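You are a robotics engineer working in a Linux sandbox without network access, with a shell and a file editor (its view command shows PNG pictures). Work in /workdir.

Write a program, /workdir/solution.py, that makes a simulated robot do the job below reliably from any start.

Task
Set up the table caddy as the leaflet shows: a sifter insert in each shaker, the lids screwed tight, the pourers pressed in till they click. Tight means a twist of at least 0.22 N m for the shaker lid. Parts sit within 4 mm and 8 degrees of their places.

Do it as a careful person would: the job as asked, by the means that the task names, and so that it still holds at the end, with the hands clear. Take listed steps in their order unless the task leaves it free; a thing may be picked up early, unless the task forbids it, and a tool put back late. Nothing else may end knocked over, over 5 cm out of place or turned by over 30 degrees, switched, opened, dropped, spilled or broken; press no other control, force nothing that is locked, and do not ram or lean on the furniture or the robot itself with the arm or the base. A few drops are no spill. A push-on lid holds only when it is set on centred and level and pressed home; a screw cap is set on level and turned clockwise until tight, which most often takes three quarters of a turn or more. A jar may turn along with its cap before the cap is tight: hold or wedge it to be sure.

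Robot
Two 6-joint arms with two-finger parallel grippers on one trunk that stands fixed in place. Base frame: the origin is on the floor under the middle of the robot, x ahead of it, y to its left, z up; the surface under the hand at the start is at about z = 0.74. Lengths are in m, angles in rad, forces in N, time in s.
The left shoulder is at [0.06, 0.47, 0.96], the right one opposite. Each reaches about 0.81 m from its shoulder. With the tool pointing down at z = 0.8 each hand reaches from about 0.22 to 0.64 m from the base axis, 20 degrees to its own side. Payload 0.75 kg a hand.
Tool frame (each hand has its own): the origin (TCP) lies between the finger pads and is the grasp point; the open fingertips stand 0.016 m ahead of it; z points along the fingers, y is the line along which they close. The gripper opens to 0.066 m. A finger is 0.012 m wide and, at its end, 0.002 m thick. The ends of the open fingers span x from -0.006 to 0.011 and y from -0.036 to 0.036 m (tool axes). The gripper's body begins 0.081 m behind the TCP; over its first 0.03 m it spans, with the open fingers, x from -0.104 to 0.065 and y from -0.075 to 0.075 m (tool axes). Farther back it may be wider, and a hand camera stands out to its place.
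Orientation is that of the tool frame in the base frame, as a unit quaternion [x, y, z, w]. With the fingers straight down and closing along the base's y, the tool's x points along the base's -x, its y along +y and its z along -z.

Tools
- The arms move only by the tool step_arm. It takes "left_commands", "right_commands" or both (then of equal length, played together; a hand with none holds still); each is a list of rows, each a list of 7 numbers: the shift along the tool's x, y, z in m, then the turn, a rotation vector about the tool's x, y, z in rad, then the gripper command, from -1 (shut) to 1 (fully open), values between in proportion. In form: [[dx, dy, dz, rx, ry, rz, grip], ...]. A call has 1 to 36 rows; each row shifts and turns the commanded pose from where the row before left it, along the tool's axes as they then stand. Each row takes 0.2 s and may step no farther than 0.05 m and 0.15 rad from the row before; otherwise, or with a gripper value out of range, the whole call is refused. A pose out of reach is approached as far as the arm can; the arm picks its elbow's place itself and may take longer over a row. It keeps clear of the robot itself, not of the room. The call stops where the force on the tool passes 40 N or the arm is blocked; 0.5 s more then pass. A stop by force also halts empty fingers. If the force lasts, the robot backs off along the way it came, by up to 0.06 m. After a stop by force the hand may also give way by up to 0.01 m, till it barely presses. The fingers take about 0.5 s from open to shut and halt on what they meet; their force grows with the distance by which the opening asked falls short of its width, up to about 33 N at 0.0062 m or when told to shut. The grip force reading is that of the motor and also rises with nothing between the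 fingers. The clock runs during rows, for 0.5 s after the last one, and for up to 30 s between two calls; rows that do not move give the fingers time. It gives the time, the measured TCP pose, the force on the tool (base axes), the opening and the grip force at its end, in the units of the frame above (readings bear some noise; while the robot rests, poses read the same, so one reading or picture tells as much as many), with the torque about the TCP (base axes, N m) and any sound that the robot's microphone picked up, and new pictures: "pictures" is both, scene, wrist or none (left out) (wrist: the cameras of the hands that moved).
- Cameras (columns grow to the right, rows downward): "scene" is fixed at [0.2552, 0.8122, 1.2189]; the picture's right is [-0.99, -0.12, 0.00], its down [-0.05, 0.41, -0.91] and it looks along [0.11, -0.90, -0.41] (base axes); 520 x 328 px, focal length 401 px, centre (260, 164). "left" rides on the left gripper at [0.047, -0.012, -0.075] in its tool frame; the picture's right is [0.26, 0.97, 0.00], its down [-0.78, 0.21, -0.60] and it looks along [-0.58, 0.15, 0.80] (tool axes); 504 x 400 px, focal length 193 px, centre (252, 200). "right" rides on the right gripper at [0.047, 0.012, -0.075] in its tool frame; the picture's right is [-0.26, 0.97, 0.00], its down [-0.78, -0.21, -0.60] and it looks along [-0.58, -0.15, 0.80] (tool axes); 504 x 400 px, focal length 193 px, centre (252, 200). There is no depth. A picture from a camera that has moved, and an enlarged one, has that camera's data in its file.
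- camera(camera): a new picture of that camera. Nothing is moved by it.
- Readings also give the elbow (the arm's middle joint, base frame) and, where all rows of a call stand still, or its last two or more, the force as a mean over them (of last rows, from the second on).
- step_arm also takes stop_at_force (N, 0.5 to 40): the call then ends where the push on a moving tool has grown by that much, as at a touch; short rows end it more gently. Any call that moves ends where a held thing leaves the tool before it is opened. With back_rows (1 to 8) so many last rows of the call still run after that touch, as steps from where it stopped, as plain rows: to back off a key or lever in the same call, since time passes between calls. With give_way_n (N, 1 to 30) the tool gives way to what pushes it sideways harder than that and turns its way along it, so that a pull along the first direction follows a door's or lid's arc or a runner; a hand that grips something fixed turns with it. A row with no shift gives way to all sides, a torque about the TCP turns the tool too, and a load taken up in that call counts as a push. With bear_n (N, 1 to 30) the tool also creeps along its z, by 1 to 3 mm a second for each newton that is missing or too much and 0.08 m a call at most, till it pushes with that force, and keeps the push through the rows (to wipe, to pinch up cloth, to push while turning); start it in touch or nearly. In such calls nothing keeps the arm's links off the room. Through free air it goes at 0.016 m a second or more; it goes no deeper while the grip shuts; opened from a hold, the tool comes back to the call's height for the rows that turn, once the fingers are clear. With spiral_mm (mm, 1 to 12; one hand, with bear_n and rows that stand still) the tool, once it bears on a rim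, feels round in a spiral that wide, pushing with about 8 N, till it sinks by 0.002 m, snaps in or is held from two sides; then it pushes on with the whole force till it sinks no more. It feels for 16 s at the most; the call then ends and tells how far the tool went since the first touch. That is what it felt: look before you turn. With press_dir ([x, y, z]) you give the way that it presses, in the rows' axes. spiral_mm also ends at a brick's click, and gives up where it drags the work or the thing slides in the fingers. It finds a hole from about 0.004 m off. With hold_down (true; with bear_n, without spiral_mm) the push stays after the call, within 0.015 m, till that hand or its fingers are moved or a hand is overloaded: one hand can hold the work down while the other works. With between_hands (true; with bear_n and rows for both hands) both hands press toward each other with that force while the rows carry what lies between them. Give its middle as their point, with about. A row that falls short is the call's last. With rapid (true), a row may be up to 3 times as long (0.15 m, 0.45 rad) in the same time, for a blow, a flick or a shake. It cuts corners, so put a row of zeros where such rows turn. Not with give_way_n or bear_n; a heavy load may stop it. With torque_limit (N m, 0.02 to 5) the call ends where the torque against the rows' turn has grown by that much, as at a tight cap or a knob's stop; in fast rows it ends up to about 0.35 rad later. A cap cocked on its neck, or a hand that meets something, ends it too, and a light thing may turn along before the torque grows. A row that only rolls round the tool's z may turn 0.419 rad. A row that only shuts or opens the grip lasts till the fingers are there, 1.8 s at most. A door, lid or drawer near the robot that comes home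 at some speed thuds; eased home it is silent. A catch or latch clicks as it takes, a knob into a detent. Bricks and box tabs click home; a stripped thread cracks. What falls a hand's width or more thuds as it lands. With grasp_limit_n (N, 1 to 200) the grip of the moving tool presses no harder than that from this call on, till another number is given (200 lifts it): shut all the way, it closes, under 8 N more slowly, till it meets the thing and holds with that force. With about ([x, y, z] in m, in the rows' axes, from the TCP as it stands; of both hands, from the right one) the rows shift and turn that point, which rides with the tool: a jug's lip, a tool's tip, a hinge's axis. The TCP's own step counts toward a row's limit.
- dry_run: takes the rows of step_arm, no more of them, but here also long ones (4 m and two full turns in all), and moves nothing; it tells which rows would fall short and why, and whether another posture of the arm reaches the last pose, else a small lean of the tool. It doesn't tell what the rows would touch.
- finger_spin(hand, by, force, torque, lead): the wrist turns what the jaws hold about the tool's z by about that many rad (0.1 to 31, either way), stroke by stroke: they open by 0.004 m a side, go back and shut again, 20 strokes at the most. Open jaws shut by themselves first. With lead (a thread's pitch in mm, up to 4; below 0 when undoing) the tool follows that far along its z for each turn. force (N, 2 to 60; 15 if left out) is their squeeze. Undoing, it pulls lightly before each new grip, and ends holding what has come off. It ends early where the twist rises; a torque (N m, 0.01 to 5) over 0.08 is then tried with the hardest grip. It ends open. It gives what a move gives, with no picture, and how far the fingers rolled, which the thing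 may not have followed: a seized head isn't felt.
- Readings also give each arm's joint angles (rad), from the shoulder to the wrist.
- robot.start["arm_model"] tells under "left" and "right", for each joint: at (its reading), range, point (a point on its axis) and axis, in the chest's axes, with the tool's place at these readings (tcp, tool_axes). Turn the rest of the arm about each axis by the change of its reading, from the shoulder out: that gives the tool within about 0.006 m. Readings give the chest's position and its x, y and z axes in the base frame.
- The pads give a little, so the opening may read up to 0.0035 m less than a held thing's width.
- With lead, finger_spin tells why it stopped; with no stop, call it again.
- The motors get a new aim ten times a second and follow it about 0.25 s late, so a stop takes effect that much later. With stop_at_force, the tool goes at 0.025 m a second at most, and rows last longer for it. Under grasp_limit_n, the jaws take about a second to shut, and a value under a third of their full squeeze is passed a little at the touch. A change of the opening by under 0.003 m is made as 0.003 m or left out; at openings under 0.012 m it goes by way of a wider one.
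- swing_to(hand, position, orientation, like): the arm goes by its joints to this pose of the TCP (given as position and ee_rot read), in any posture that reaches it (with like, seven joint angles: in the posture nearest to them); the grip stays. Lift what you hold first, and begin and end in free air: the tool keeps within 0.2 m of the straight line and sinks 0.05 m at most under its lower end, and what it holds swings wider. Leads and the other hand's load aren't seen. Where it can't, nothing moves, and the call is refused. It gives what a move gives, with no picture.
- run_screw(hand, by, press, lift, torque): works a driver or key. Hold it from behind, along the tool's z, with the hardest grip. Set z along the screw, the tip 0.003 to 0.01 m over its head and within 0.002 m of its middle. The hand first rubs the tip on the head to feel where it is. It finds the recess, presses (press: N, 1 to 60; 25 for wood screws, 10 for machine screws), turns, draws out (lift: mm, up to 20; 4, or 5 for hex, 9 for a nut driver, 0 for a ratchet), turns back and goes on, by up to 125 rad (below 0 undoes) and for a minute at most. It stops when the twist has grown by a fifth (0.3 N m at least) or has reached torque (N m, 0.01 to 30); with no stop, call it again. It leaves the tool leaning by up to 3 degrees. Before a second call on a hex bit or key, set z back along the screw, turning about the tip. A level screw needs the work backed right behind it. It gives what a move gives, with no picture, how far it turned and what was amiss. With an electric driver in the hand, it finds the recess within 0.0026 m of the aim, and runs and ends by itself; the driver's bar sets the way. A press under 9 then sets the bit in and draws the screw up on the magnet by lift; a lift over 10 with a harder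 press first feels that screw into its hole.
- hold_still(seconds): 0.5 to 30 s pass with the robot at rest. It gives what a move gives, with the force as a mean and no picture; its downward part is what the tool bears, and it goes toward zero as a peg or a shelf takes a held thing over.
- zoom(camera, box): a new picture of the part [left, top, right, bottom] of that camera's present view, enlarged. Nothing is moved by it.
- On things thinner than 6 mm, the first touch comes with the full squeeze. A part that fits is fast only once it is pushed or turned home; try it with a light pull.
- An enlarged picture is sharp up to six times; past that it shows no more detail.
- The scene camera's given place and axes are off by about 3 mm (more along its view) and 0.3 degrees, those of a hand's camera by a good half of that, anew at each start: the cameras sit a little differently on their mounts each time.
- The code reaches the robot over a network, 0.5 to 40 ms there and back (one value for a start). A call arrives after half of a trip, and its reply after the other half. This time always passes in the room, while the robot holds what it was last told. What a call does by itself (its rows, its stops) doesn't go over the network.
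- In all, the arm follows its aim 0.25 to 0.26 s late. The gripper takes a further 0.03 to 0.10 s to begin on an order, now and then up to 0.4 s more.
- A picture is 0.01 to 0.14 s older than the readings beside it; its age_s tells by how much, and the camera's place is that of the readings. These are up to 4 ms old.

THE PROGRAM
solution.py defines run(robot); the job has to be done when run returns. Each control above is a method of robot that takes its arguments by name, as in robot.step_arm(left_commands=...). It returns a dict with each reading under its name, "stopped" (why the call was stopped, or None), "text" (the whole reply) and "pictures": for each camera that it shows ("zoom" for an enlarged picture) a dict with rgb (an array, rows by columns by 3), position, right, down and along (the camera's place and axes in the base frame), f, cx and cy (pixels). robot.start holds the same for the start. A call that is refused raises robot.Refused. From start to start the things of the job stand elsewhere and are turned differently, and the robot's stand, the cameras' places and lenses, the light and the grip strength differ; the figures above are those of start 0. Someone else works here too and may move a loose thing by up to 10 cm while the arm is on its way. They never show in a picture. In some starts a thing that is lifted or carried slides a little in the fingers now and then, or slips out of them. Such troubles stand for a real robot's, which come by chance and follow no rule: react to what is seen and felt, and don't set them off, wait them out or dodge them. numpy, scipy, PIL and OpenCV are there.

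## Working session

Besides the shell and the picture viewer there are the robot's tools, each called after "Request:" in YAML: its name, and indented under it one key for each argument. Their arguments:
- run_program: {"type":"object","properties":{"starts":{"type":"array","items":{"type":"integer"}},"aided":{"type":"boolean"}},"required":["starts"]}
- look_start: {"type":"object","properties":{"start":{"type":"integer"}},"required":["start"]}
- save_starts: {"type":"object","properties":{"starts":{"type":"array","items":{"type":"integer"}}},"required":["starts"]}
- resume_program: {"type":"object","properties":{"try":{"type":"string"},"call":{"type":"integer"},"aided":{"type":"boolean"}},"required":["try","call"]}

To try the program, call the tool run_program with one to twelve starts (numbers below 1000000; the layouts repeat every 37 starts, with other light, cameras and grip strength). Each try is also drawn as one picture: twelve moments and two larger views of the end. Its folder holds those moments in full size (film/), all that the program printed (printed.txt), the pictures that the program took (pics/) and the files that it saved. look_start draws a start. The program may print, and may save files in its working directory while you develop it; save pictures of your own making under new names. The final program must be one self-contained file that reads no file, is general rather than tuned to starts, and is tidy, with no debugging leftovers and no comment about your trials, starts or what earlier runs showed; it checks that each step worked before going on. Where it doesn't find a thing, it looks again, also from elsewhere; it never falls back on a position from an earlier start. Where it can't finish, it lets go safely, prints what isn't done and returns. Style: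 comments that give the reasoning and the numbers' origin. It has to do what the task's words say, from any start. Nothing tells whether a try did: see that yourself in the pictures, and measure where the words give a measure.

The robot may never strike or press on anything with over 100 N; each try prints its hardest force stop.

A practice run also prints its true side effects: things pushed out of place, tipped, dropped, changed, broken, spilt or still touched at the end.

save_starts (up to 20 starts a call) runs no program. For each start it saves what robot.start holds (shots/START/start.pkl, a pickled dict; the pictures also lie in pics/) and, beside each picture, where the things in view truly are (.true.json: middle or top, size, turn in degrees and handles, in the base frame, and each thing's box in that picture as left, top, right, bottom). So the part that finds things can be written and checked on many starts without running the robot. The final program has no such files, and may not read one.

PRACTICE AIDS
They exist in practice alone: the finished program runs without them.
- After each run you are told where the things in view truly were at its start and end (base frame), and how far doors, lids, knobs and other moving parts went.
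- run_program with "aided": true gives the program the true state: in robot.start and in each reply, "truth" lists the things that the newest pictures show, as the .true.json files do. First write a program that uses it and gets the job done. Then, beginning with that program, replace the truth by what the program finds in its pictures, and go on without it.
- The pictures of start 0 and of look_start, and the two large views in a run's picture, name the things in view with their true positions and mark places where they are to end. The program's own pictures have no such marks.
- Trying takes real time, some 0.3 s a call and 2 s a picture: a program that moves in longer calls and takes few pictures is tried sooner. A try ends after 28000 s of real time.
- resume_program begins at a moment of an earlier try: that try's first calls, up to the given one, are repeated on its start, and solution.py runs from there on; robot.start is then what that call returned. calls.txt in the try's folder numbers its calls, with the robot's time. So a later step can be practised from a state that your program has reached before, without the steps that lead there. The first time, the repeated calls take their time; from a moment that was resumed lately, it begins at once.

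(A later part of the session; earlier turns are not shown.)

```bash
cd /workdir; cat src/70_job.py
```

```text
# ---------------------------------------------------------------- the job
# Where each hand looks from: x, y counted outward, z, then its yaw, lean and the lean's heading.
# All of them are 0.1 m or more above the tallest part, and show each spot from several sides.
SURVEY = [(0.46, 0.30, 1.03, -1.4, 0, 0), (0.44, 0.12, 0.99, -0.7, 0.2, 0.8), (0.33, 0.16, 1.05, 0, 0, 0),
          (0.27, 0.28, 1.0, 0, 0.5, 0), (0.33, 0.45, 1.0, -1.0, 0.5, -1.0), (0.45, 0.46, 1.0, -1.7, 0.4, -1.7),
          (0.55, 0.46, 1.0, -0.9, 0.5, -0.9), (0.52, 0.48, 1.02, 0, 0.3, 0), (0.56, 0.29, 1.0, 0, 0.45, 0),
          (0.48, 0.13, 1.0, 0, 0.4, 0), (0.52, 0.22, 1.0, 0.9, 0.45, 0.9), (0.36, 0.12, 1.0, 1.0, 0.5, 1.0),
          (0.33, 0.05, 0.98, 0.4, 0.4, 0.3), (0.42, 0.10, 0.99, 1.3, 0.25, 1.5), (0.47, 0.08, 0.98, 2.5, 0.45, 0.5),
          (0.63, 0.31, 1.0, 2.8, 0.3, 0.2)]
PARKING = (0.25, 0.48, 1.08)
# N m. Brisk strokes end at SNUG; a slow push then has to reach the 0.22 asked for, with a margin.
SNUG, TIGHT = 0.2, 0.26
THREAD_PITCH, THREAD_LENGTH = 0.003, 0.006  # a lid takes two turns
TAPS = np.array([0, 1, -1, 2, -2, 0.5, -0.5, 3, -3]) * 0.0012  # the slot is 1.5 mm wider than the card
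# Where a part is tried that does not go in. A picture is least sure along its line of sight, x here.
RETRIES = np.array([(0, 0, 0), (1, 0, 0), (-1, 0, 0), (0, 1, 0), (0, -1, 0)]) * 0.003
POURER_PLAY = 0.004  # a loose pourer stands this far above its place


class Mishap(Exception):
    """Something was not as planned. What has been learnt is in the world, to plan anew from."""


class Job:
    def __init__(self, robot):
        self.arms = [Arm(robot, name) for name in ("left", "right")]
        self.world, self.surveys, self.looked_again = None, 0, False
        self.lost = self.trouble = None  # a part to search for, and what last went wrong

    # -------- moving through free air

    def move(self, arm, goal):
        if arm.adrift:
            arm.fix_aim()
        way = [(goal, 1.0)]
        if self.world:
            body = hand_points(max(arm.opening, arm.gap))
            if arm.load:
                body = np.vstack([body, apply(inv(arm.hold), arm.load.kind.body)])
            way = route(arm, self.world.heights(arm.load), arm.goal, goal, body)
        note("way", len(way), [s for _, s in way])  #D
        for T, speed in way:
            arm.travel(T, speed)

    def park(self, arm):
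        T = side_pose(arm, *PARKING)
        if norm(between(arm.goal, T)) > 0.05:
            self.move(arm, T)

    def go(self, arm, goal):
        self.park(next(other for other in self.arms if other is not arm))
        self.move(arm, goal)

    # -------- finding things

    def wide_look(self, arm, T):
        """The whole picture, and its upper quarters enlarged: the fingers fill the lower ones."""
        arm.opening = FULL_GAP
        self.go(arm, T)
        arm.rest()
        return [arm.look(), arm.look((0, 0, 0.5, 0.5)), arm.look((0.5, 0, 1, 0.5))]

    def survey(self):
        """The board lies to the right of the robot's middle, so the outer poses are shifted that way.
        Each new survey turns the hands a little, to see what the last one could not."""
        turn, views = (0, -0.35, 0.35)[self.surveys % 3], []
        self.surveys += 1
        for arm, (x, y, z, yaw, *lean) in itertools.product(self.arms, SURVEY):
            T = side_pose(arm, x, y + 0.03 * arm.side * (y > 0.2), z, yaw + turn, *lean)
            if not turn or np.isfinite(strain(arm, T)):
                views += self.wide_look(arm, T)
        return views

    def look_round(self, target, radius, count):
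        views = []
        for arm, T in viewpoints(self.arms, self.world.heights(), target, count, 0.17 + 0.5 * radius):
            arm.opening = FULL_GAP
            self.go(arm, T)
            arm.rest()
            views.append(arm.look_at(target, radius))
        return views

    def get_to_know(self):
        for arm in self.arms:
            arm.errors = np.zeros_like(arm.errors)
        views = self.survey()
        found = calibrate(views[::3], self.arms)
        if found is None:
            raise Mishap("the caddy is not to be seen")
        for view in views:
            view.T = view.true_pose()
        world = World(found[1], found[0])
        world.tray, world.leaflet = find_tray(views[::3], world), find_leaflet(views[::3], world)
        if world.tray is None:
            raise Mishap("the tray is not to be seen")
        self.world = world
        self.complete(views)

    def look_closer(self, sightings):
        """Looks at places from three sides, while their parts are lacking. Returns the views."""
        views = []
        for match, kind, middle in sightings:
            if kind in self.world.lacking:
                note("faint", kind.name, match, middle)  #D
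                closer = self.look_round(middle, 0.08, 3)
                find_parts(closer, self.world, middle, 0.035)
                views += closer
        return views

    def complete(self, views):
        """Finds the parts that are lacking in a survey."""
        world = self.world
        known, world.doubts = list(world.parts), []
        views = views + self.look_closer(find_parts(views, world)[:6])
        find_parts(views, world, share=0.8)  # the likeliest place will do now; the hand looks before it grips
        world.holders += [(p.kind, p.pose) for p in world.of(*HOLDERS)
                          if p not in known and p.pose[2, 2] > 0.99 and past_edge(world.tray, TRAY_SIZE, p.middle) < 0]
        note("found", len(world.parts), [k.name for k in world.lacking])  #D

    def search(self, part):
        """For a part that does not show where it was. It may be there after all; else it is
        first sought nearby, as it may have fallen, or have been moved by 0.1 m."""
        world, kind = self.world, part.kind
        world.parts.remove(part)
        known, middle = list(world.parts), np.r_[part.middle[:2], BOARD_Z + 0.02]
        world.doubts = [level(ring(0.14) + middle[:2], BOARD_Z + kind.height)]
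        views = [view for arm, T in viewpoints(self.arms, world.heights(), middle + UP * kind.height, 4)
                 for view in self.wide_look(arm, T)]
        world.doubts = []
        match, T = locate_part(world, part, nearest_views(views, part.middle)) if views else (0.0, None)
        note("still", kind.name, match)  #D
        if match > 0.9 * kind.sure and not part.trusted:
            part.pose, part.trusted = T, True
            world.parts.append(part)
            return
        # Some places show in one view only, so that even a good match may lie at the wrong depth.
        self.look_closer([f for f in find_parts(views, world, middle, 0.16, np.inf) if f[1] is kind][:3])
        if kind in world.lacking:
            self.complete(self.survey())
        for found in world.of(kind):
            if found not in known:
                note("REFOUND", found.kind.name, found.middle, found.middle - part.middle, found.pose[2, 2])  #D
                if norm(found.middle - part.middle) < 0.01:
                    found.trusted, found.failed = True, part.failed

    # -------- close looks

    def close_look(self, arm, part):
        arm.rest()
        return [arm.look_at(part.middle, part.kind.radius + 0.012)]

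    def close_looks(self, arm, part):
        """The card stands edge-on to the hand that grips it, so it is also seen from either side."""
        here, views = arm.goal, []
        if part.kind is CARD:
            poses = here @ pose([[0, 0.08, 0], [0, -0.08, 0]])
            for T in poses[np.isfinite(effort(arm, self.world.heights(), poses, arm.opening))]:
                self.move(arm, T)
                views += self.close_look(arm, part)
            self.move(arm, here)
        return views + self.close_look(arm, part)

    def confirm(self, part, views, far=0.0075):
        """Measures a part anew from close by."""
        match, T = locate_part(self.world, part, views, 0.0025 if part.seat else far)
        note("confirm", part.kind.name, match, between(part.pose, T) * DEG)  #D
        if match > 0.6 * part.kind.sure:
            self.world.holders = [(kind, T if H is part.pose else H) for kind, H in self.world.holders]
            part.pose = T
        elif not part.trusted:
            self.lost = part
            raise Mishap(f"the {part.kind.name} has moved")

    def check_hold(self, arm):
        """Measures how the part lies in the fingers. Returns whether it has slid or pivoted."""
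        part, before = arm.load, arm.hold
        arm.rest()
        if arm.gap < NO_GAP:
            raise Mishap(f"the {part.kind.name} has slipped out")
        view = arm.look_at(apply(arm.load_pose, part.kind.middle), part.kind.radius + 0.012)
        match, hold = locate_held(arm, view)
        note("held", match, between(inv(arm.hold), inv(hold)) * DEG, arm.gap)  #D
        if match > 0.7 * part.kind.sure:
            arm.hold = hold
        part.pose = arm.load_pose
        change = between(before, arm.hold)
        return norm(change[:3]) > 0.005 or norm(change[3:]) > 0.12

    def sight(self, arm, T):
        """Measures the caddy anew. Returns a pose that rides on it, as it lies for this arm."""
        world, local = self.world, inv(self.world.caddy) @ T
        arm.rest()
        views = [arm.look()]
        match, caddy = locate_caddy(world, views, T[:3, 3])
        note("caddy", match, between(T, caddy @ local) * DEG)  #D
        if match < 0.4:
            match, caddy = max((match + 0.1, caddy), find_caddy(world, views, T[:3, 3]), key=lambda f: f[0])
            note("caddy wide", match, between(T, caddy @ local) * DEG)  #D
        if match < 0.35:
            return T
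        world.move_caddy(caddy)
        if norm((caddy @ local - T)[:3, 3]) > 0.02:
            raise Mishap("the caddy has moved")
        return caddy @ local

    def inspect(self, arm, part, doubtful=False):
        """Checks that a part sits in its place, to the task's 4 mm and 8 degrees. One picture may be
        off by as much, so a doubt is settled from three more sides. Returns its pose if it sits badly."""
        seen = copy.copy(part)
        seen.pose = self.sight(arm, part.pose)
        match, error = seating_error(self.world, seen, self.close_looks(arm, part))
        note("SEATED", part.kind.name, part.seat.name, match, error * DEG)  #D
        if doubtful or match < 0.8 * part.kind.sure or norm(error[:3]) > 0.005 or norm(error[3:]) > 0.12:
            match, error = seating_error(self.world, part, self.look_round(part.middle, part.kind.radius + 0.02, 3))
            note("AGAIN", match, error * DEG)  #D
            if match < 0.5 * part.kind.sure:
                self.lost = part
                raise Mishap(f"the {part.kind.name} is not in its place")
            if norm(error[:3]) > 0.004 or norm(error[3:]) > 0.14:
                return nudged(pose(part.middle), error) @ pose(-part.middle) @ part.pose
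        return None

    # -------- taking and putting

    def reach(self, arm, T, width):
        """The last stretch to a grasp, slowly; then the fingers shut. Returns the miss, in tool axes."""
        arm.engaged, arm.width = True, width
        arm.line(backed(T, 0.012), step=0.008)
        arm.trim()
        arm.line(T, step=0.005)
        miss = between(np.eye(4), inv(T) @ arm.pose)
        note("at", miss * DEG)  #D
        arm.grip(0)
        arm.rest()
        note("grip", arm.gap, width, between(T, arm.pose) * DEG)  #D
        return miss

    def lift(self, arm):
        arm.line(shifted(arm.goal, UP * LIFT), step=0.007)
        arm.engaged = False

    def let_go(self, arm):
        """The hand first stops pushing, so that it does not spring against the part as it opens."""
        arm.load = None
        arm.line(arm.pose)
        arm.grip(max(opening_for(arm.width), arm.opening))
        self.draw_back(arm)

    def draw_back(self, arm):
        T, arm.engaged = arm.goal, False
        arm.line(backed(T, 0.015), step=0.008)
        arm.line(backed(T, STAND_OFF), step=0.02)

    def aim_at(self, leg, views, far):
        """The tool's pose for a grasp, by close looks at the part."""
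        part = leg.part
        self.confirm(part, views, far)
        T, heights = part.pose @ leg.taking, self.world.heights(part, *(part.seat.under if part.seat else []))
        room = effort(leg.arm, heights, T[None], leg.arm.opening, (0, 0.02, 0.045))
        if not np.isfinite(room) or norm(between(leg.arm.goal, T)[3:]) > 0.4:
            raise Mishap(f"the {part.kind.name} needs another grasp")
        return T

    def fetch(self, leg):
        arm, part = leg.arm, leg.part
        arm.opening = leg.opening
        self.go(arm, backed(part.pose @ leg.taking, STAND_OFF))
        views = self.close_looks(arm, part)
        arm.line(backed(self.aim_at(leg, views, 0.0075), 0.03), step=0.015)
        arm.engaged, arm.width = True, leg.width
        arm.trim()
        T = self.aim_at(leg, views + self.close_look(arm, part), 0.0025)
        part.failed.append(T)  # until it is known to have worked
        miss = self.reach(arm, T, leg.width)
        if not grips(part.kind, leg.width, arm.gap):
            if arm.gap < NO_GAP or len(part.failed) > 1:
                self.lost = part
            raise Mishap(f"the fingers missed the {part.kind.name}")
        # The pads centre the part and square it; the rest of the hand's miss stays in the hold.
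        arm.load, arm.hold, arm.taken_at = part, leg.hold @ nudged(np.eye(4), miss * [1, 0, 1, 0, 1, 0]), T
        part.seat, part.done, part.turned, part.failed, part.trusted = None, False, 0.0, [], False
        self.lift(arm)

    def set_down(self, arm, goal, anyhow=False):
        part = arm.load
        sunk = part.kind in HOLDERS or (self.world.on_caddy(goal) and goal[2, 3] < CADDY_Z - 0.01)
        self.go(arm, shifted(goal, UP * (0.025 + 0.02 * sunk)) @ arm.hold)
        arm.trim()
        if not anyhow and self.check_hold(arm) and not self.has_room(arm, [goal]):
            raise Mishap(f"the {part.kind.name} has slid in the fingers")
        if self.world.on_caddy(goal):
            goal = self.sight(arm, goal)
        arm.engaged = True
        arm.line(shifted(goal, UP * (0.008 + 0.018 * sunk)) @ arm.hold, step=0.008)
        arm.trim()
        try:
            arm.line(shifted(goal, -UP * 0.002) @ arm.hold, step=0.004)
        except Stopped:
            pass  # it has landed early
        note("down", between(goal, arm.load_pose) * DEG)  #D
        part.pose = shifted(goal, (arm.load_pose - goal)[:3, 3] * [1, 1, 0])
        if 0.75 < goal[2, 2] < 0.9 and not anyhow:  # it rocks back about its lowest point
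            low = min(apply(part.pose, part.kind.hull), key=lambda p: p[2])
            part.pose = pose(low, rot(unit(np.cross(goal[:3, 2], UP)) * np.arccos(goal[2, 2]))) @ pose(-low) @ part.pose
        self.let_go(arm)
        self.confirm(part, self.close_looks(arm, part))

    def has_room(self, arm, poses, *without):
        heights = self.world.heights(arm.load, *without)
        return np.isfinite(effort(arm, heights, np.array(poses) @ arm.hold, opening_for(arm.width))).all()

    def set_aside(self, arm):
        """Frees a hand: with the part upright, or else tilted as it is held, or else back where it was."""
        part = arm.load
        heights = self.world.heights(part)
        held = arm.load_pose[:3, :3]
        for stance in (None, [R @ held for R in turned(2 * np.pi, 12)]):
            poses = put_downs(self.world, heights, part.kind, stance)
            if stance is None:
                count = round(2 * np.pi / part.kind.period) if part.kind.period else 12
                poses = np.vstack([poses @ pose(R=R) for R in turned(2 * np.pi, count)])
            cost = effort(arm, heights, poses @ arm.hold, opening_for(arm.width), (0, 0.03, STAND_OFF))
            if np.isfinite(cost).any():
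                return self.set_down(arm, poses[(cost + 5 * norm(poses[:, :3, 3] - part.middle)).argmin()])
        self.set_down(arm, arm.taken_at @ inv(arm.hold), True)

    def ease_in(self, arm, seat, mouth):
        """Returns the mouth as it was felt if the part has gone in, else None."""
        inside, dip, past, upright = EASING[seat.kind][2:]
        way, deep = np.sign(inside), seat.depth - POURER_PLAY * (seat.kind is POURER)

        def at(share, slide, rise, aside=0.0):
            return shifted(tipped(seat, arm, share, slide, rise, mouth), mouth[:3, 1] * aside) @ arm.hold

        def offset():
            return (arm.load_pose - mouth)[:3, 3]

        def dips(*poses):
            arm.line(*poses, step=0.004)
            note(" dip", between(arm.goal, arm.pose) * DEG, offset() @ mouth[:3, 1] * 1e3)  #D
            return arm.pose[2, 3] - arm.goal[2, 3] < 0.003

        arm.engaged = True
        arm.line(at(1, -inside, 0.006), step=0.006)
        arm.trim()
        if seat.kind is CARD:  # its slot is too narrow to be sure of, so the corner taps for it
            miss = 0.0
            for aside in TAPS:
                free, felt = dips(at(1, -inside, -dip / 2, aside - miss)), offset() @ mouth[:3, 1]
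                if free and dips(at(1, -inside, -dip, aside - miss)):
                    break
                arm.line(at(1, -inside, 0.005, aside - miss), step=0.006)
                miss += (felt - aside) / 2
            else:
                return None
            mouth = shifted(mouth, mouth[:3, 1] * (offset() @ mouth[:3, 1]))
        else:
            dips(at(1, -inside, -dip))
        arm.line(at(1, way * past, -dip), step=0.002)
        arm.line(at(0, way * past * 0.6, -upright), step=0.003)
        note(" up", offset() * 1e3)  #D
        # The wall has shown where the mouth is; the part goes down with a little play from it.
        mouth = shifted(mouth, offset() * [1, 1, 0] - low_side(seat, arm) * way * past * 0.35)
        for depth in sorted({min(deep, 0.011), deep}):  # a part that is caught is not forced
            T = shifted(mouth, -UP * depth)
            arm.line(T @ arm.hold, step=0.004)
            note(" in", offset() * 1e3, arm.reply[arm.name + "_ft_force"])  #D
            if -offset()[2] < depth - 0.0035 and seat.kind is not CARD:  # a turn to and fro frees it
                arm.line(*(T @ pose(R=rot_z(a)) @ arm.hold for a in (0.06, -0.06, 0)), step=0.004)
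                note(" wiggle", offset() * 1e3)  #D
            if -offset()[2] < depth * 0.75 - 0.003:
                return None
        return mouth

    def click_home(self, arm, T):
        """A pourer snaps in at about 14 N. Returns whether it has."""
        for force in (4, 10, 16, 22, 28):
            clicked = arm.clicks
            try:
                arm.press(T, force)
            except Stopped:
                break
            note(" press", force, between(T, arm.pose) * DEG, arm.reply.get("heard"))  #D
            if clicked:
                break
        return arm.clicks > 0

    def put_in(self, arm, seat, goal):
        part, turn = arm.load, inv(seat.pose) @ goal
        for attempt, retry in enumerate(RETRIES):
            hover = tipped(seat, arm, rise=0.022, mouth=seat.mouth @ turn) @ arm.hold
            if attempt:
                self.lift(arm)
                arm.line(hover, step=0.008)
            else:
                self.go(arm, hover)
            arm.trim()
            if self.check_hold(arm) and not self.has_room(arm, [seat.pose @ turn, tipped(seat, arm) @ turn], *seat.under):
                raise Mishap(f"the {part.kind.name} has slid in the fingers")
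            arm.clicks = 0
            mouth = self.sight(arm, seat.mouth @ turn)
            ahead = heading((mouth - arm.pose @ arm.mount)[:2, 3])
            mouth = self.ease_in(arm, seat, shifted(mouth, rot_z(ahead) @ retry * (part.kind is not CARD)))
            if mouth is not None:
                break
        else:
            raise Mishap(f"the {part.kind.name} does not go in")
        # A pourer that only waits here is still turned wrongly, and stays loose.
        part.done = part.kind is not POURER or bool(
            turn[0, 0] > 0.99 and self.click_home(arm, shifted(mouth, -UP * seat.depth) @ arm.hold))
        part.pose, part.seat = shifted(seat.pose @ turn, UP * POURER_PLAY * (not part.done)), seat
        self.let_go(arm)
        astray = self.inspect(arm, part) if part.done else None
        if astray is not None and part.kind is not POURER:  # which would now lift its cruet along
            part.pose, part.done = astray, False
            raise Mishap(f"the {part.kind.name} sits badly")

    def tighten(self, lid):
        """Stroke by stroke; the square pocket keeps the shaker from turning along."""
        arm, holds = twist_plan(self.world, self.arms, lid)
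        if arm is None:
            raise Mishap("no hand can turn the lid")
        stroke, push = np.arange(1, 2 * len(holds) - 1) * np.pi / 24, np.arange(1, 13) * np.pi / 96
        note("twist", arm.name, stroke[-1], holds[0, 2, 2])  #D

        def sunk(more):
            return min(THREAD_PITCH * (lid.turned + more) / (2 * np.pi), THREAD_LENGTH)

        def at(angle, more=0.0):
            return pose(top[:3, 3] - UP * sunk(more), rot_z(-angle) @ top[:3, :3]) @ holds[0]

        arm.opening = LID_OPENING
        self.go(arm, backed(lid.pose @ holds[0], STAND_OFF))
        top = shifted(self.sight(arm, lid.pose), UP * sunk(0))
        arm.engaged, arm.width = True, GRASPS[LID].width[0]
        arm.line(backed(at(0), 0.02), step=0.015)
        arm.trim()
        arm.line(at(0), step=0.006)
        snug, snugs = False, 0
        while True:
            arm.trim()
            arm.grip(0)
            if not grips(LID, arm.width, arm.gap):
                raise Mishap("the fingers missed the lid")
            held = arm.pose
            stopped = arm.twist([at(a, a) for a in (push if snug else stroke)], TIGHT if snug else SNUG)
            angle = wrap(heading(at(0)[:, 1]) - heading(arm.pose[:, 1]) - 1) + 1
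            drift = norm(((arm.pose - held) @ inv(holds[0]))[:2, 3])
            lid.pose = shifted(lid.pose, UP * (sunk(0) - sunk(angle)))
            lid.turned += angle
            note(" stroke", angle, lid.turned, snug, stopped, arm.gap, drift * 1e3, between(at(angle), arm.pose) * DEG, arm.reply[arm.name + "_torque"][2])  #D
            if drift > 0.012:
                raise Mishap("the lid drags the hand aside")
            arm.grip(LID_OPENING)
            # Weak fingers may slip before the slow push is felt; brisk strokes overshoot, and so do as well.
            snugs += stopped
            if (snug and stopped) or snugs > 3 or lid.turned > 7 * np.pi:
                break
            snug = stopped
            arm.line(*[at(a) for a in np.linspace(angle, 0, int(abs(angle) / 0.125) + 2)])
        self.draw_back(arm)
        note("TIGHT", lid.turned, snugs)  #D
        lid.pose, lid.tight = shifted(lid.pose, UP * (sunk(0) - THREAD_LENGTH)), True
        doubtful = not 3 * np.pi < lid.turned < 6 * np.pi
        astray = self.inspect(arm, lid, doubtful)
        if doubtful and astray is not None:
            lid.pose, lid.done, lid.tight = astray, False, False
            raise Mishap("the lid has not taken the thread")

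    def slide_caddy(self):
        plan = slide_plan(self.world, self.arms)
        if plan is None:
            return
        shift, arm, T, width = plan
        note("SLIDE", arm.name, shift, T[:3, 3])  #D
        arm.opening = opening_for(width)
        self.go(arm, backed(T, STAND_OFF))
        T = self.sight(arm, T)
        self.reach(arm, T, width)
        if not grips(None, width, arm.gap):
            raise Mishap("the fingers missed the caddy's wall")
        hold = inv(self.world.caddy) @ arm.pose
        goal = arm.pose[:3, 3] + shift
        for _ in range(3):  # the soft arm lags behind its aim
            miss = (goal - arm.pose[:3, 3]) * [1, 1, 0]
            if norm(miss) > 0.003:
                arm.line(shifted(arm.goal, miss), step=0.004)
                self.world.move_caddy(arm.pose @ inv(hold))
                note(" slid", (goal - arm.pose[:3, 3]) * 1e3, arm.reply[arm.name + "_ft_force"])  #D
        self.let_go(arm)
        self.sight(arm, self.world.caddy)

    # -------- the whole

    def recover(self):
        """Frees the hands, and finds what has been lost."""
        for arm in self.arms:
            if arm.load:
                arm.grip(0)
                arm.load.pose = arm.load_pose
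                if arm.gap < NO_GAP:
                    self.lost, arm.load = arm.load, None
            if arm.engaged:
                arm.engaged = False
                if arm.load:
                    self.lift(arm)
                else:
                    self.let_go(arm)
            if arm.load:
                self.set_aside(arm)
        if self.lost:
            part, self.lost = self.lost, None
            self.search(part)

    def advance(self, seats):
        """One move towards finishing these seats. Returns whether there was one."""
        world = self.world
        loose = [s.occupant for s in seats if s.filled and not s.finished]
        if loose:
            self.tighten(loose[0])
            return True
        empty = [s for s in seats if not s.filled and (s.below is None or s.below.filled)]
        leg = Planner(world, self.arms).next_leg([(p, s) for s in empty for p in world.of(s.kind) if not p.done])
        if leg is None:
            if empty and not self.looked_again:  # a part may be lacking, or things may stand otherwise than known
                views, self.looked_again = self.survey(), True
                world.parts = [p for p in world.parts if world.on_caddy(p.pose) or p.kind not in [s.kind for s in empty]]
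                self.complete(views)
                return True
            return False
        note("LEG", leg.part.kind.name, leg.arm.name, leg.cost, leg.width, apply(leg.hold, UP * PAD)[2], np.arctan2(-leg.hold[2, 0], -leg.hold[2, 2]), leg.part.middle, leg.seat and leg.seat.name, leg.goal[:3, 3])  #D
        self.fetch(leg)
        if leg.seat:
            self.put_in(leg.arm, leg.seat, leg.goal)
        else:
            self.set_down(leg.arm, leg.goal)
        return True

    def persist(self, times, action, *args):
        """Repeats an action while it has more to do or goes wrong, so many times at most."""
        for _ in range(times):
            try:
                self.recover()
                checkpoint(self)  #D
                if not action(*args):
                    return
            except (Mishap, Stopped) as trouble:
                note("TROUBLE", str(trouble))  #D
                self.trouble = str(trouble)

    def work(self):
        if self.world is None:
            self.persist(3, self.get_to_know)
        for seats in self.world.steps if self.world else []:
            self.looked_again = False
            if seats[0].kind in (SHAKERS[0], POT) and not all(s.filled for s in seats):
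                self.persist(2, self.slide_caddy)
            self.persist(4 * len(seats) + 6, self.advance, seats)
        for arm in self.arms:
            self.persist(3, self.park, arm)
        if self.world is None:
            print(f"Nothing is done: {self.trouble}.")
            return
        left = [s.name if s.below is None else f"{s.kind.name} of the {s.name}"
                for seats in self.world.steps for s in seats if not s.finished]
        print("Not done: " + ", ".join(left) + "." if left else "The caddy is set up.")


def run(robot):
    Job(robot).work()
```

```bash
cd /workdir; cat src/61_watching.py src/62_hand.py src/55_kinds.py
```

```text
# ---------------------------------------------------------------- close looks at known things

def without_nearer(view, parts, middle=None):
    """A copy of a view less the parts that stand nearer than a place, or less all of them."""
    view = view.copy()
    limit = np.inf if middle is None else norm(middle - view.eye) - 1e-4
    hide([view], [s for p in parts if norm(p.middle - view.eye) < limit for s in p.solids])
    return view


def agreement(members, moves, straddle):
    """From 0 to 1 for each move: how well the members (shape, pose, view) show after it."""
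    good, seen = np.hstack([sum(np.array(shape.evidence(view, np.float32(some @ T), straddle)) for shape, T, view in members)
                            for some in np.array_split(moves, len(moves) // 600 + 1)])
    return good / (seen + 0.02)


def locate(members, middle, search, sigma):
    """Tries a grid of shifts and turns as wide as `search`, then fits. Returns the match and the move."""
    twists = grid(*(span(far, step) for far, step in zip(search, [0.0025] * 3 + [0.05] * 3)))
    moves = pose(middle + twists[:, :3], Rotation.from_rotvec(twists[:, 3:]).as_matrix()) @ pose(-middle)
    scores = agreement(members, moves, 0.003) / (1 + 0.025 * norm(twists / sigma) ** 2)
    move = fit_edges(members, middle, sigma, x=twists[scores.argmax()])
    return agreement(members, move[None], 0.002)[0], move


def locate_part(world, part, views, far=0.0075):
    """A part that rests on something, within `far` of where it is thought to be. Returns the match and its pose."""
    views = [without_nearer(v, world.parts, part.middle) for v in views]
    turns, tilt = bool(part.kind.period) or part.pose[2, 2] < 0.99, tilt_play(part.kind, part.pose)
    match, move = locate([(part.shape, part.pose, v) for v in views], part.middle,
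                         [far, far, 0, *tilt * (part.kind is CARD), 0.15 * turns],
                         [0.004, 0.004, 0.0005 if part.kind is CARD else 0.001, *tilt, 0.08 if turns else FIXED])
    return match, move @ part.pose


def locate_held(arm, view):
    """The pads fix a part across the fingers, but it may slide and pivot between them. That is rare,
    and edges behind it can mislead, so the farther it would have gone, the better it has to match.
    Returns the match and the tool's pose in the part's frame."""
    kind, T = arm.load.kind, inv(arm.hold)
    shape = HELD.get(kind, kind.shape)
    if kind is POURER:  # its rubber gives
        shape = shape.squeezed(T[1, :3], min(arm.gap / arm.width, 0.97))
    pads = pose(UP * PAD, rot_y(np.arctan2(T[0, 2], T[2, 2])))  # with z along the part
    view, T = view.copy(), inv(pads) @ T
    view.T = inv(arm.pose @ pads) @ view.T
    pivot = 0.6 if kind in BOTTLES else 0.15  # only a bottle is heavy enough to swing far
    twists = grid(span(0.01, 0.002), [0], span(0.012, 0.002), [0], span(pivot, 0.05), [0])
    moves = pose(twists[:, :3], rot_y(twists[:, 4]))
    unusual = np.log1p(norm(twists / [0.0025, 1, 0.0025, 1, 0.05, 1]) ** 2)
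    good, seen = shape.evidence(view, np.float32(moves @ T), 0.002)
    match = good / (np.maximum(seen, seen[unusual.argmin()]) + 0.02)  # showing less is no merit
    plain = match > max(0.45, 2 * match[unusual < 1.4].max())
    k = np.where(plain | (unusual < 2.5), match - 0.07 * unusual, -1).argmax()
    slid = unusual[k] > 1.4
    T = moves[k] @ T if slid else T
    T = fit_edges([(shape, T, view)], np.zeros(3),
                  [0.0015, 0.001, 0.0015, 0.012, 0.04 if slid else 0.015, 0.05 if kind is POURER else 0.012]) @ T
    return agreement([(shape, T, view)], np.eye(4)[None], 0.002)[0], inv(pads @ T)


def locate_caddy(world, views, middle):
    """The caddy with all that sits in it. Returns the match and its pose as these views have it;
    its height and tilt take up what error the arm still has in this posture."""
    members = [(CADDY, world.caddy, without_nearer(v, world.parts)) for v in views]
    members += [(p.shape, p.pose, without_nearer(v, world.parts, p.middle)) for v in views for p in world.parts if p.done]
    match, move = locate(members, middle, [0.005, 0.005, 0, 0, 0, 0.05], [0.004, 0.004, 0.0012, 0.006, 0.006, 0.03])
    return match, move @ world.caddy


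def find_caddy(world, views, middle):
    """For a caddy that may have slid by 0.1 m and turned. Returns the match and its pose.
    A shift by one pocket looks much alike, so the best few places are compared with its parts in it."""
    last = world.caddy
    tries = grid(span(0.11, 0.005), span(0.11, 0.005), span(0.4, 0.05))
    poses = pose(last[:3, 3] + tries * [1, 1, 0], rot_z(tries[:, 2] + heading(last[:, 0])))
    scores, found = CADDY.match(views, poses, 0.005), []
    for _ in range(3):
        k = scores.argmax()
        model = copy.copy(world)
        model.parts = [copy.copy(p) for p in world.parts]
        model.move_caddy(poses[k])
        found.append(locate_caddy(model, views, middle))
        scores[norm(tries - tries[k]) < 0.06] = 0
    return max(found, key=lambda f: f[0])


def seating_error(world, part, views):
    """The match of a part in its seat, and the twist from where it belongs to where it is."""
    members = [(part.shape, part.pose, without_nearer(v, world.parts, part.middle)) for v in views]
    match, move = locate(members, part.middle, [0, 0, 0.005, 0, 0, 0], [0.002, 0.002, 0.004, 0.08, 0.08, 0.08 if part.kind.period else FIXED])
    return match, between(pose(part.middle), move @ pose(part.middle))
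# ---------------------------------------------------------------- the hand and its grasps
PAD = 0.012  # the pads grip best this far ahead of the TCP
STAND_OFF = 0.075  # the hand looks at a part from this far back along its fingers
LIFT = 0.028  # holders and pockets are 0.02 m deep at most


def wire_box(x, y, z, step=0.016):
    """Points along the edges of a box."""
    axes = [np.linspace(a, b, int((b - a) / step) + 2) for a, b in (x, y, z)]
    points = grid(*axes)
    return points[sum(np.isin(points[:, k], axes[k][[0, -1]]) for k in range(3)) > 1]


# Rail, camera, the housing opposite and the wrist, in tool axes, from pictures of the gripper.
HAND_BODY = np.vstack([wire_box((-0.024, 0.024), (-0.076, 0.076), (-0.09, -0.056)),
                       wire_box((0.035, 0.068), (-0.026, 0.026), (-0.10, -0.064)),
                       wire_box((-0.108, -0.03), (-0.028, 0.028), (-0.146, -0.086), 0.025),
                       wire_box((-0.033, 0.033), (-0.033, 0.033), (-0.23, -0.11), 0.04)])
FOREARM_BODY = np.array([(x, y, z) for x in np.arange(-0.27, 0, 0.03) for y in (-0.04, 0, 0.04) for z in (-0.07, 0.04)])


def hand_points(gap):
    """The hand as points. A finger widens and thickens from its tip to its root."""
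    z = np.array([0.016, 0.010, 0.003, -0.005, -0.014, -0.024, -0.036, -0.05])
    half, thick = 0.0068 + 0.19 * (0.016 - z), 0.0025 + 0.53 * (0.016 - z)
    return np.vstack([np.c_[half * a, side * (gap / 2 + thick * b), z] for side in (1, -1)
                      for a, b in ((-1, 0), (1, 0), (-0.85, 1), (0, 1), (0.85, 1))] + [HAND_BODY])


def backed(T, by):
    """Tool poses drawn back along the fingers."""
    return T @ pose(-UP * by)


def grasp(z, yaw, lean):
    """The tool in a part's frame: its pads level with each other at height z, its fingers leaning."""
    return backed(pose(UP * z, tool_axes(yaw, lean, yaw)), PAD)


def pierces(kind, points):
    """Whether any of each set of points (..., n, 3), in the part's frame, lies within the part."""
    hit = False
    for solid in kind.solids:
        outline = solid[:len(solid) // 2]
        normals = np.cross(unit(np.roll(outline, -1, 0) - outline), UP)
        inside = (points @ normals.T - (outline * normals).sum(1)).max(-1) < 0.001
        hit = hit | (inside & (points[..., 2] > solid[0, 2] - 0.003) & (points[..., 2] < solid[-1, 2] + 0.003)).any(-1)
    return hit


class Grasps:
    """The ways to hold one kind of part. `poses` has a row for each, with all its equal turns.

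    bands: (height of the pads, width there, headings, cost)."""

    def __init__(self, kind, bands, most_lean):
        turns = [pose(R=R) for R in (turned(2 * np.pi, round(2 * np.pi / kind.period)) if kind.period else turned(2 * np.pi, 24))]
        poses, self.width, self.cost = [], [], []
        for z, width, yaws, cost in bands:
            for yaw, lean in itertools.product(yaws, span(most_lean, 0.15)):
                # The insert's flange is only just thicker than the fingertips' corners reach down.
                G = grasp(z + (0.006 * abs(np.sin(lean)) if kind is INSERT else 0), yaw, lean)
                if not pierces(kind, np.array([apply(backed(G, b), hand_points(width + 0.004)) for b in (0, 0.02)])).any():
                    poses.append(turns @ G)
                    self.width.append(width)
                    # A slight lean with the camera beneath gives the best view.
                    self.cost.append(cost + 0.8 * abs(lean - 0.25) + 0.3 * (lean < 0))
        self.poses, self.width, self.cost = np.array(poses), np.array(self.width), np.array(self.cost)
        # At a seat, a hand that leans far sees little, and its camera comes close to the neighbours.
        self.seat_cost = 10 * np.maximum(np.arccos(-self.poses[:, 0, 2, 2].clip(-1, 1)) - 0.6, 0)


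def bottle_grasps(kind, heights, neck_z, neck):
    """By two sides, by two cut corners, or by the neck. Low grips are only for moving it about."""
    return Grasps(kind, [(z, 0.045, [0], cost) for z, cost in heights]
                  + [(z, 0.0566, [np.pi / 4], cost + 1.5) for z, cost in heights]
                  + [(neck_z, neck, np.arange(4) * np.pi / 8, 1.5)], 2.7)


GRASPS = {
    **dict.fromkeys(SHAKERS, bottle_grasps(SHAKERS[0], [(0.044, 0), (0.032, 0.3), (0.016, 0.8), (0.009, 2.5)], 0.071, 0.038)),
    **dict.fromkeys(CRUETS, bottle_grasps(CRUETS[0], [(0.073, 0), (0.056, 0.2), (0.038, 0.4), (0.018, 1), (0.01, 2.5)], 0.113, 0.0244)),
    INSERT: Grasps(INSERT, [(0.0105, 0.036, [0], 0)], 1.5),
    LID: Grasps(LID, [(0.012, 0.046, [0], 0)], 1.5),
    POT: Grasps(POT, [(0.035, 0.03, [0], 0), (0.018, 0.03, [0], 0.5), (0.04, 0.03, [0], 1)], 2.7),
    CARD: Grasps(CARD, [(0.075, 0.002, [0], 0), (0.088, 0.002, [0], 1)], 1.2),
    POURER: Grasps(POURER, [(0.024, 0.0242, np.arange(24) * np.pi / 12, 0)], 1.35),
}


def opening_for(width):
    return np.clip(width + 0.014, 0.026, FULL_GAP)


def grips(kind, width, gap):
    """Whether this gap is right for a grip. The pads give by 3.5 mm, a pourer's rubber by 9 mm more.
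    A lying bottle may only roll square to the pads once it is lifted."""
    return (max(width - (0.012 if kind is POURER else 0.0045), NO_GAP) < gap
            < width + (0.01 if kind in BOTTLES else 0.003))


# What it costs to keep none, one, ... or all of the MARGINS.
CRAMPED = np.array([np.inf, 4.0, 1.5, 0.5, 0.0])
# Within EASE of its range's end a joint costs more and more: a stretched arm is soft and
# inexact, and a straight wrist makes the two rolls whirl.
EASE, STRAIN = np.array([0.2, 0.15, 0.5, 0.6, 0.4, 0.35]), np.array([2, 2, 3, 2, 3, 3])


def strain(arm, poses):
    q = arm.inverse(poses) - arm.errors[:6]
    slack = np.nan_to_num(np.minimum(q - JOINT_LOW, JOINT_HIGH - q), nan=-1)
    return np.where((slack > 0).all(-1), np.clip(1 - slack / EASE, 0, 1) ** 2 @ STRAIN, np.inf)


def effort(arm, heights, poses, gap, backs=(0,)):
    """The cost of having the tool at each pose, and at these distances back from it. A hand that
    comes from the whole stand-off is there to lift or lower something."""
    cost = np.maximum(strain(arm, poses), strain(arm, backed(poses, backs[-1])))
    if backs[-1] == STAND_OFF:
        cost[np.isinf(strain(arm, pose(UP * LIFT) @ poses))] = np.inf
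    kept = np.full(len(poses), len(MARGINS)) * np.isfinite(cost)
    for back in backs:
        k = np.flatnonzero(kept)
        kept[k] = np.minimum(kept[k], heights.room(backed(poses[k], back), hand_points(gap), 0.002))
    k = np.flatnonzero(kept)
    kept[k] = np.minimum(kept[k], heights.room(arm.links(arm.inverse(poses[k]))[0], FOREARM_BODY, 0.005))
    return cost + CRAMPED[kept]


def grasp_efforts(arms, heights, kind, poses, backs=(0, 0.02, 0.045, STAND_OFF), wider=0.0):
    """The cost for each pose of a part, arm, grasp and turn of that grasp."""
    grasps = GRASPS[kind]
    cost = np.full((len(poses), len(arms)) + grasps.poses.shape[:2], np.inf, np.float32)
    for a, arm in enumerate(arms):
        for width in np.unique(grasps.width):
            g = np.flatnonzero(grasps.width == width)
            for k in range(0, len(poses), 16):
                tools = poses[k:k + 16, None, None] @ grasps.poses[g]
                some = np.full(tools.shape[:3], np.inf)
                down = tools[..., 2, 2] < 0.1
                some[down] = effort(arm, heights, tools[down], opening_for(width + wider), backs)
                cost[k:k + 16, a, g] = some
    return cost


def cheapest(cost):
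    """Of each grasp's turns: the least cost, and which turn has it."""
    return cost.min(-1), cost.argmin(-1)
# ---------------------------------------------------------------- the kinds of parts

def tilted(angle, count):
    """Tipped by an angle towards each of several headings."""
    return [rot_z(a) @ rot_y(angle) for a in np.arange(count) * 2 * np.pi / count]


def turned(period, count):
    return [rot_z(a) for a in np.arange(count) * period / count]


def sketch(edges, count=48):
    """A few pieces that stand for them all in a first, wide search."""
    edges = [e for e in edges if e[5] != "glass" and (not e[4].any() or e[4][2] == 1)]
    total = np.cumsum([e[6] for e in edges])
    picked = np.unique(np.searchsorted(total, (np.arange(count) + 0.5) / count * total[-1]))
    return [(*edges[k][:6], total[-1] / len(picked)) for k in picked]


class Kind:
    """solids: (outline, from, to) in mm, which together hold the part.
    period: the turn about z after which it is the same again; 0 for a round part.
    key: a paint that few other things have. stances: the ways it may stand or lie.
    sure: a match that only the true part reaches; other places stay under 0.7 of it."""

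    def __init__(self, name, edges, solids, period, key, stances, sure, sunk=22):
        self.name, self.period, self.key, self.stances, self.sure = name, period, key, stances, sure
        self.shape, self.sketch = Shape(edges), Shape(sketch(edges))
        # What still shows once it is in its place.
        self.seated = Shape([e for e in edges if e[0][2] > sunk])
        self.solids = [np.vstack([level(outline, z0), level(outline, z1)]) / 1000 for outline, z0, z1 in solids]
        self.hull = np.vstack(self.solids)
        # Points all over it, a centimetre or two apart.
        self.body = np.vstack([np.linspace(*np.split(s, 2), int(np.ptp(s[:, 2]) / 0.015) + 2).reshape(-1, 3)
                               for s in self.solids])
        self.height = self.hull[:, 2].max()
        self.middle = UP * self.height / 2
        self.radius = norm(self.hull - self.middle).max()

    def shapes(self, T):
        """Its shape and its sketch at such a pose. A standing pourer's plug is hidden in its holder or
        under its collar, and a lying one shows little but the outlines that a sketch leaves out."""
        if self is POURER:
            return 2 * [self.seated if T[2, 2] > 0.9 else self.shape]
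        return self.shape, self.sketch


# A bottle is square with cut corners. It stands, lies on a side, or lies on a cut corner.
BODY = np.array([(22.5, 17.5), (17.5, 22.5), (-17.5, 22.5), (-22.5, 17.5)])
BODY = np.vstack([BODY, -BODY])
BOTTLE_STANCES = [turned(np.pi / 2, 6), tilted(np.pi / 2, 24), [R @ rot_z(np.pi / 4) for R in tilted(np.pi / 2, 24)]]


def shaker(name, label, contents):
    return Kind(name, bottle_edges(label, contents, 34.2, 21.3, 51.5, 65, 78, 19, 16),
                [(BODY, 0, 60), (ring(19, 12), 60, 78)], np.pi / 2, label, BOTTLE_STANCES, 0.4)


def cruet(name, label, contents):
    return Kind(name, bottle_edges(label, contents, 63, 20.6, 79, 106, 122, 12.2, 8.7),
                [(BODY, 0, 90), (ring(19, 12), 90, 100), (ring(12.2, 12), 100, 122)], np.pi / 2, label,
                BOTTLE_STANCES, 0.4)


SHAKERS = [shaker("chilli flakes", "red", "flakes"), shaker("oregano", "green", "oregano"),
           shaker("cheese", "yellow", "cheese"), shaker("salt", "blue", "salt")]
CRUETS = [cruet("olive oil", "green", "olive"), cruet("chilli oil", "red", "red oil"),
          cruet("vinegar", "purple", "vinegar")]
BOTTLES = SHAKERS + CRUETS
# Lids and inserts that have slid off the board lean on its edge.
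INSERT = Kind("insert", insert_edges(), [(ring(15, 12), 0, 7.4), (ring(18, 12), 7.4, 13)], 0, None,
              [[np.eye(3)], tilted(0.8, 12)], 0.55, 7)
LID = Kind("lid", lid_edges(), [(ring(23, 12), 0, 20)], 0, None, [[np.eye(3)], tilted(0.53, 12)], 0.65, -1)
POT = Kind("toothpicks", pot_edges(), [(ring(15, 12), 0, 44), (ring(12, 12), 44, 62)], 0, None,
           [[np.eye(3)], tilted(np.pi / 2, 18), tilted(0.55, 8)], 0.45)
CARD = Kind("card", card_edges(), [(SHEET, 0, 100)], np.pi, None,
            [[R @ rot_x(lean) for R in turned(np.pi, 18) for lean in (0, -0.08, 0.08)]], 0.3)
POURER = Kind("pourer", pourer_edges(), [(ring(8.5, 12), 0, 18), (ring(12.5, 12), 18, 30), (ring(7.5, 8) + (3.5, 0), 30, 64)],
              2 * np.pi, None, [[np.eye(3)], tilted(np.pi / 2, 24)], 0.5, 17)
WANTED = {**dict.fromkeys(BOTTLES, 1), LID: 4, INSERT: 4, POURER: 3, CARD: 1, POT: 1}
# In the hand, a pale wall is seen from close by and mirrors the board; toothpicks hide the pot's far rim.
HELD = {INSERT: Shape(tube(18, 7.4, 12.2, "mirror", 0.7, (True, False)) + disc(18, 12.6, "white")
                      + skyline(18.1, 12.6, "mirror", 0.7) + tube(15, 0.5, 7.4, "mirror", 0.7, (True, False))),
        POT: Shape(tube(15, 0, 42.5, "mirror", 1.0, (True, True)))}
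CADDY, LEAFLET = Shape(caddy_edges()), Shape(leaflet_edges())
```

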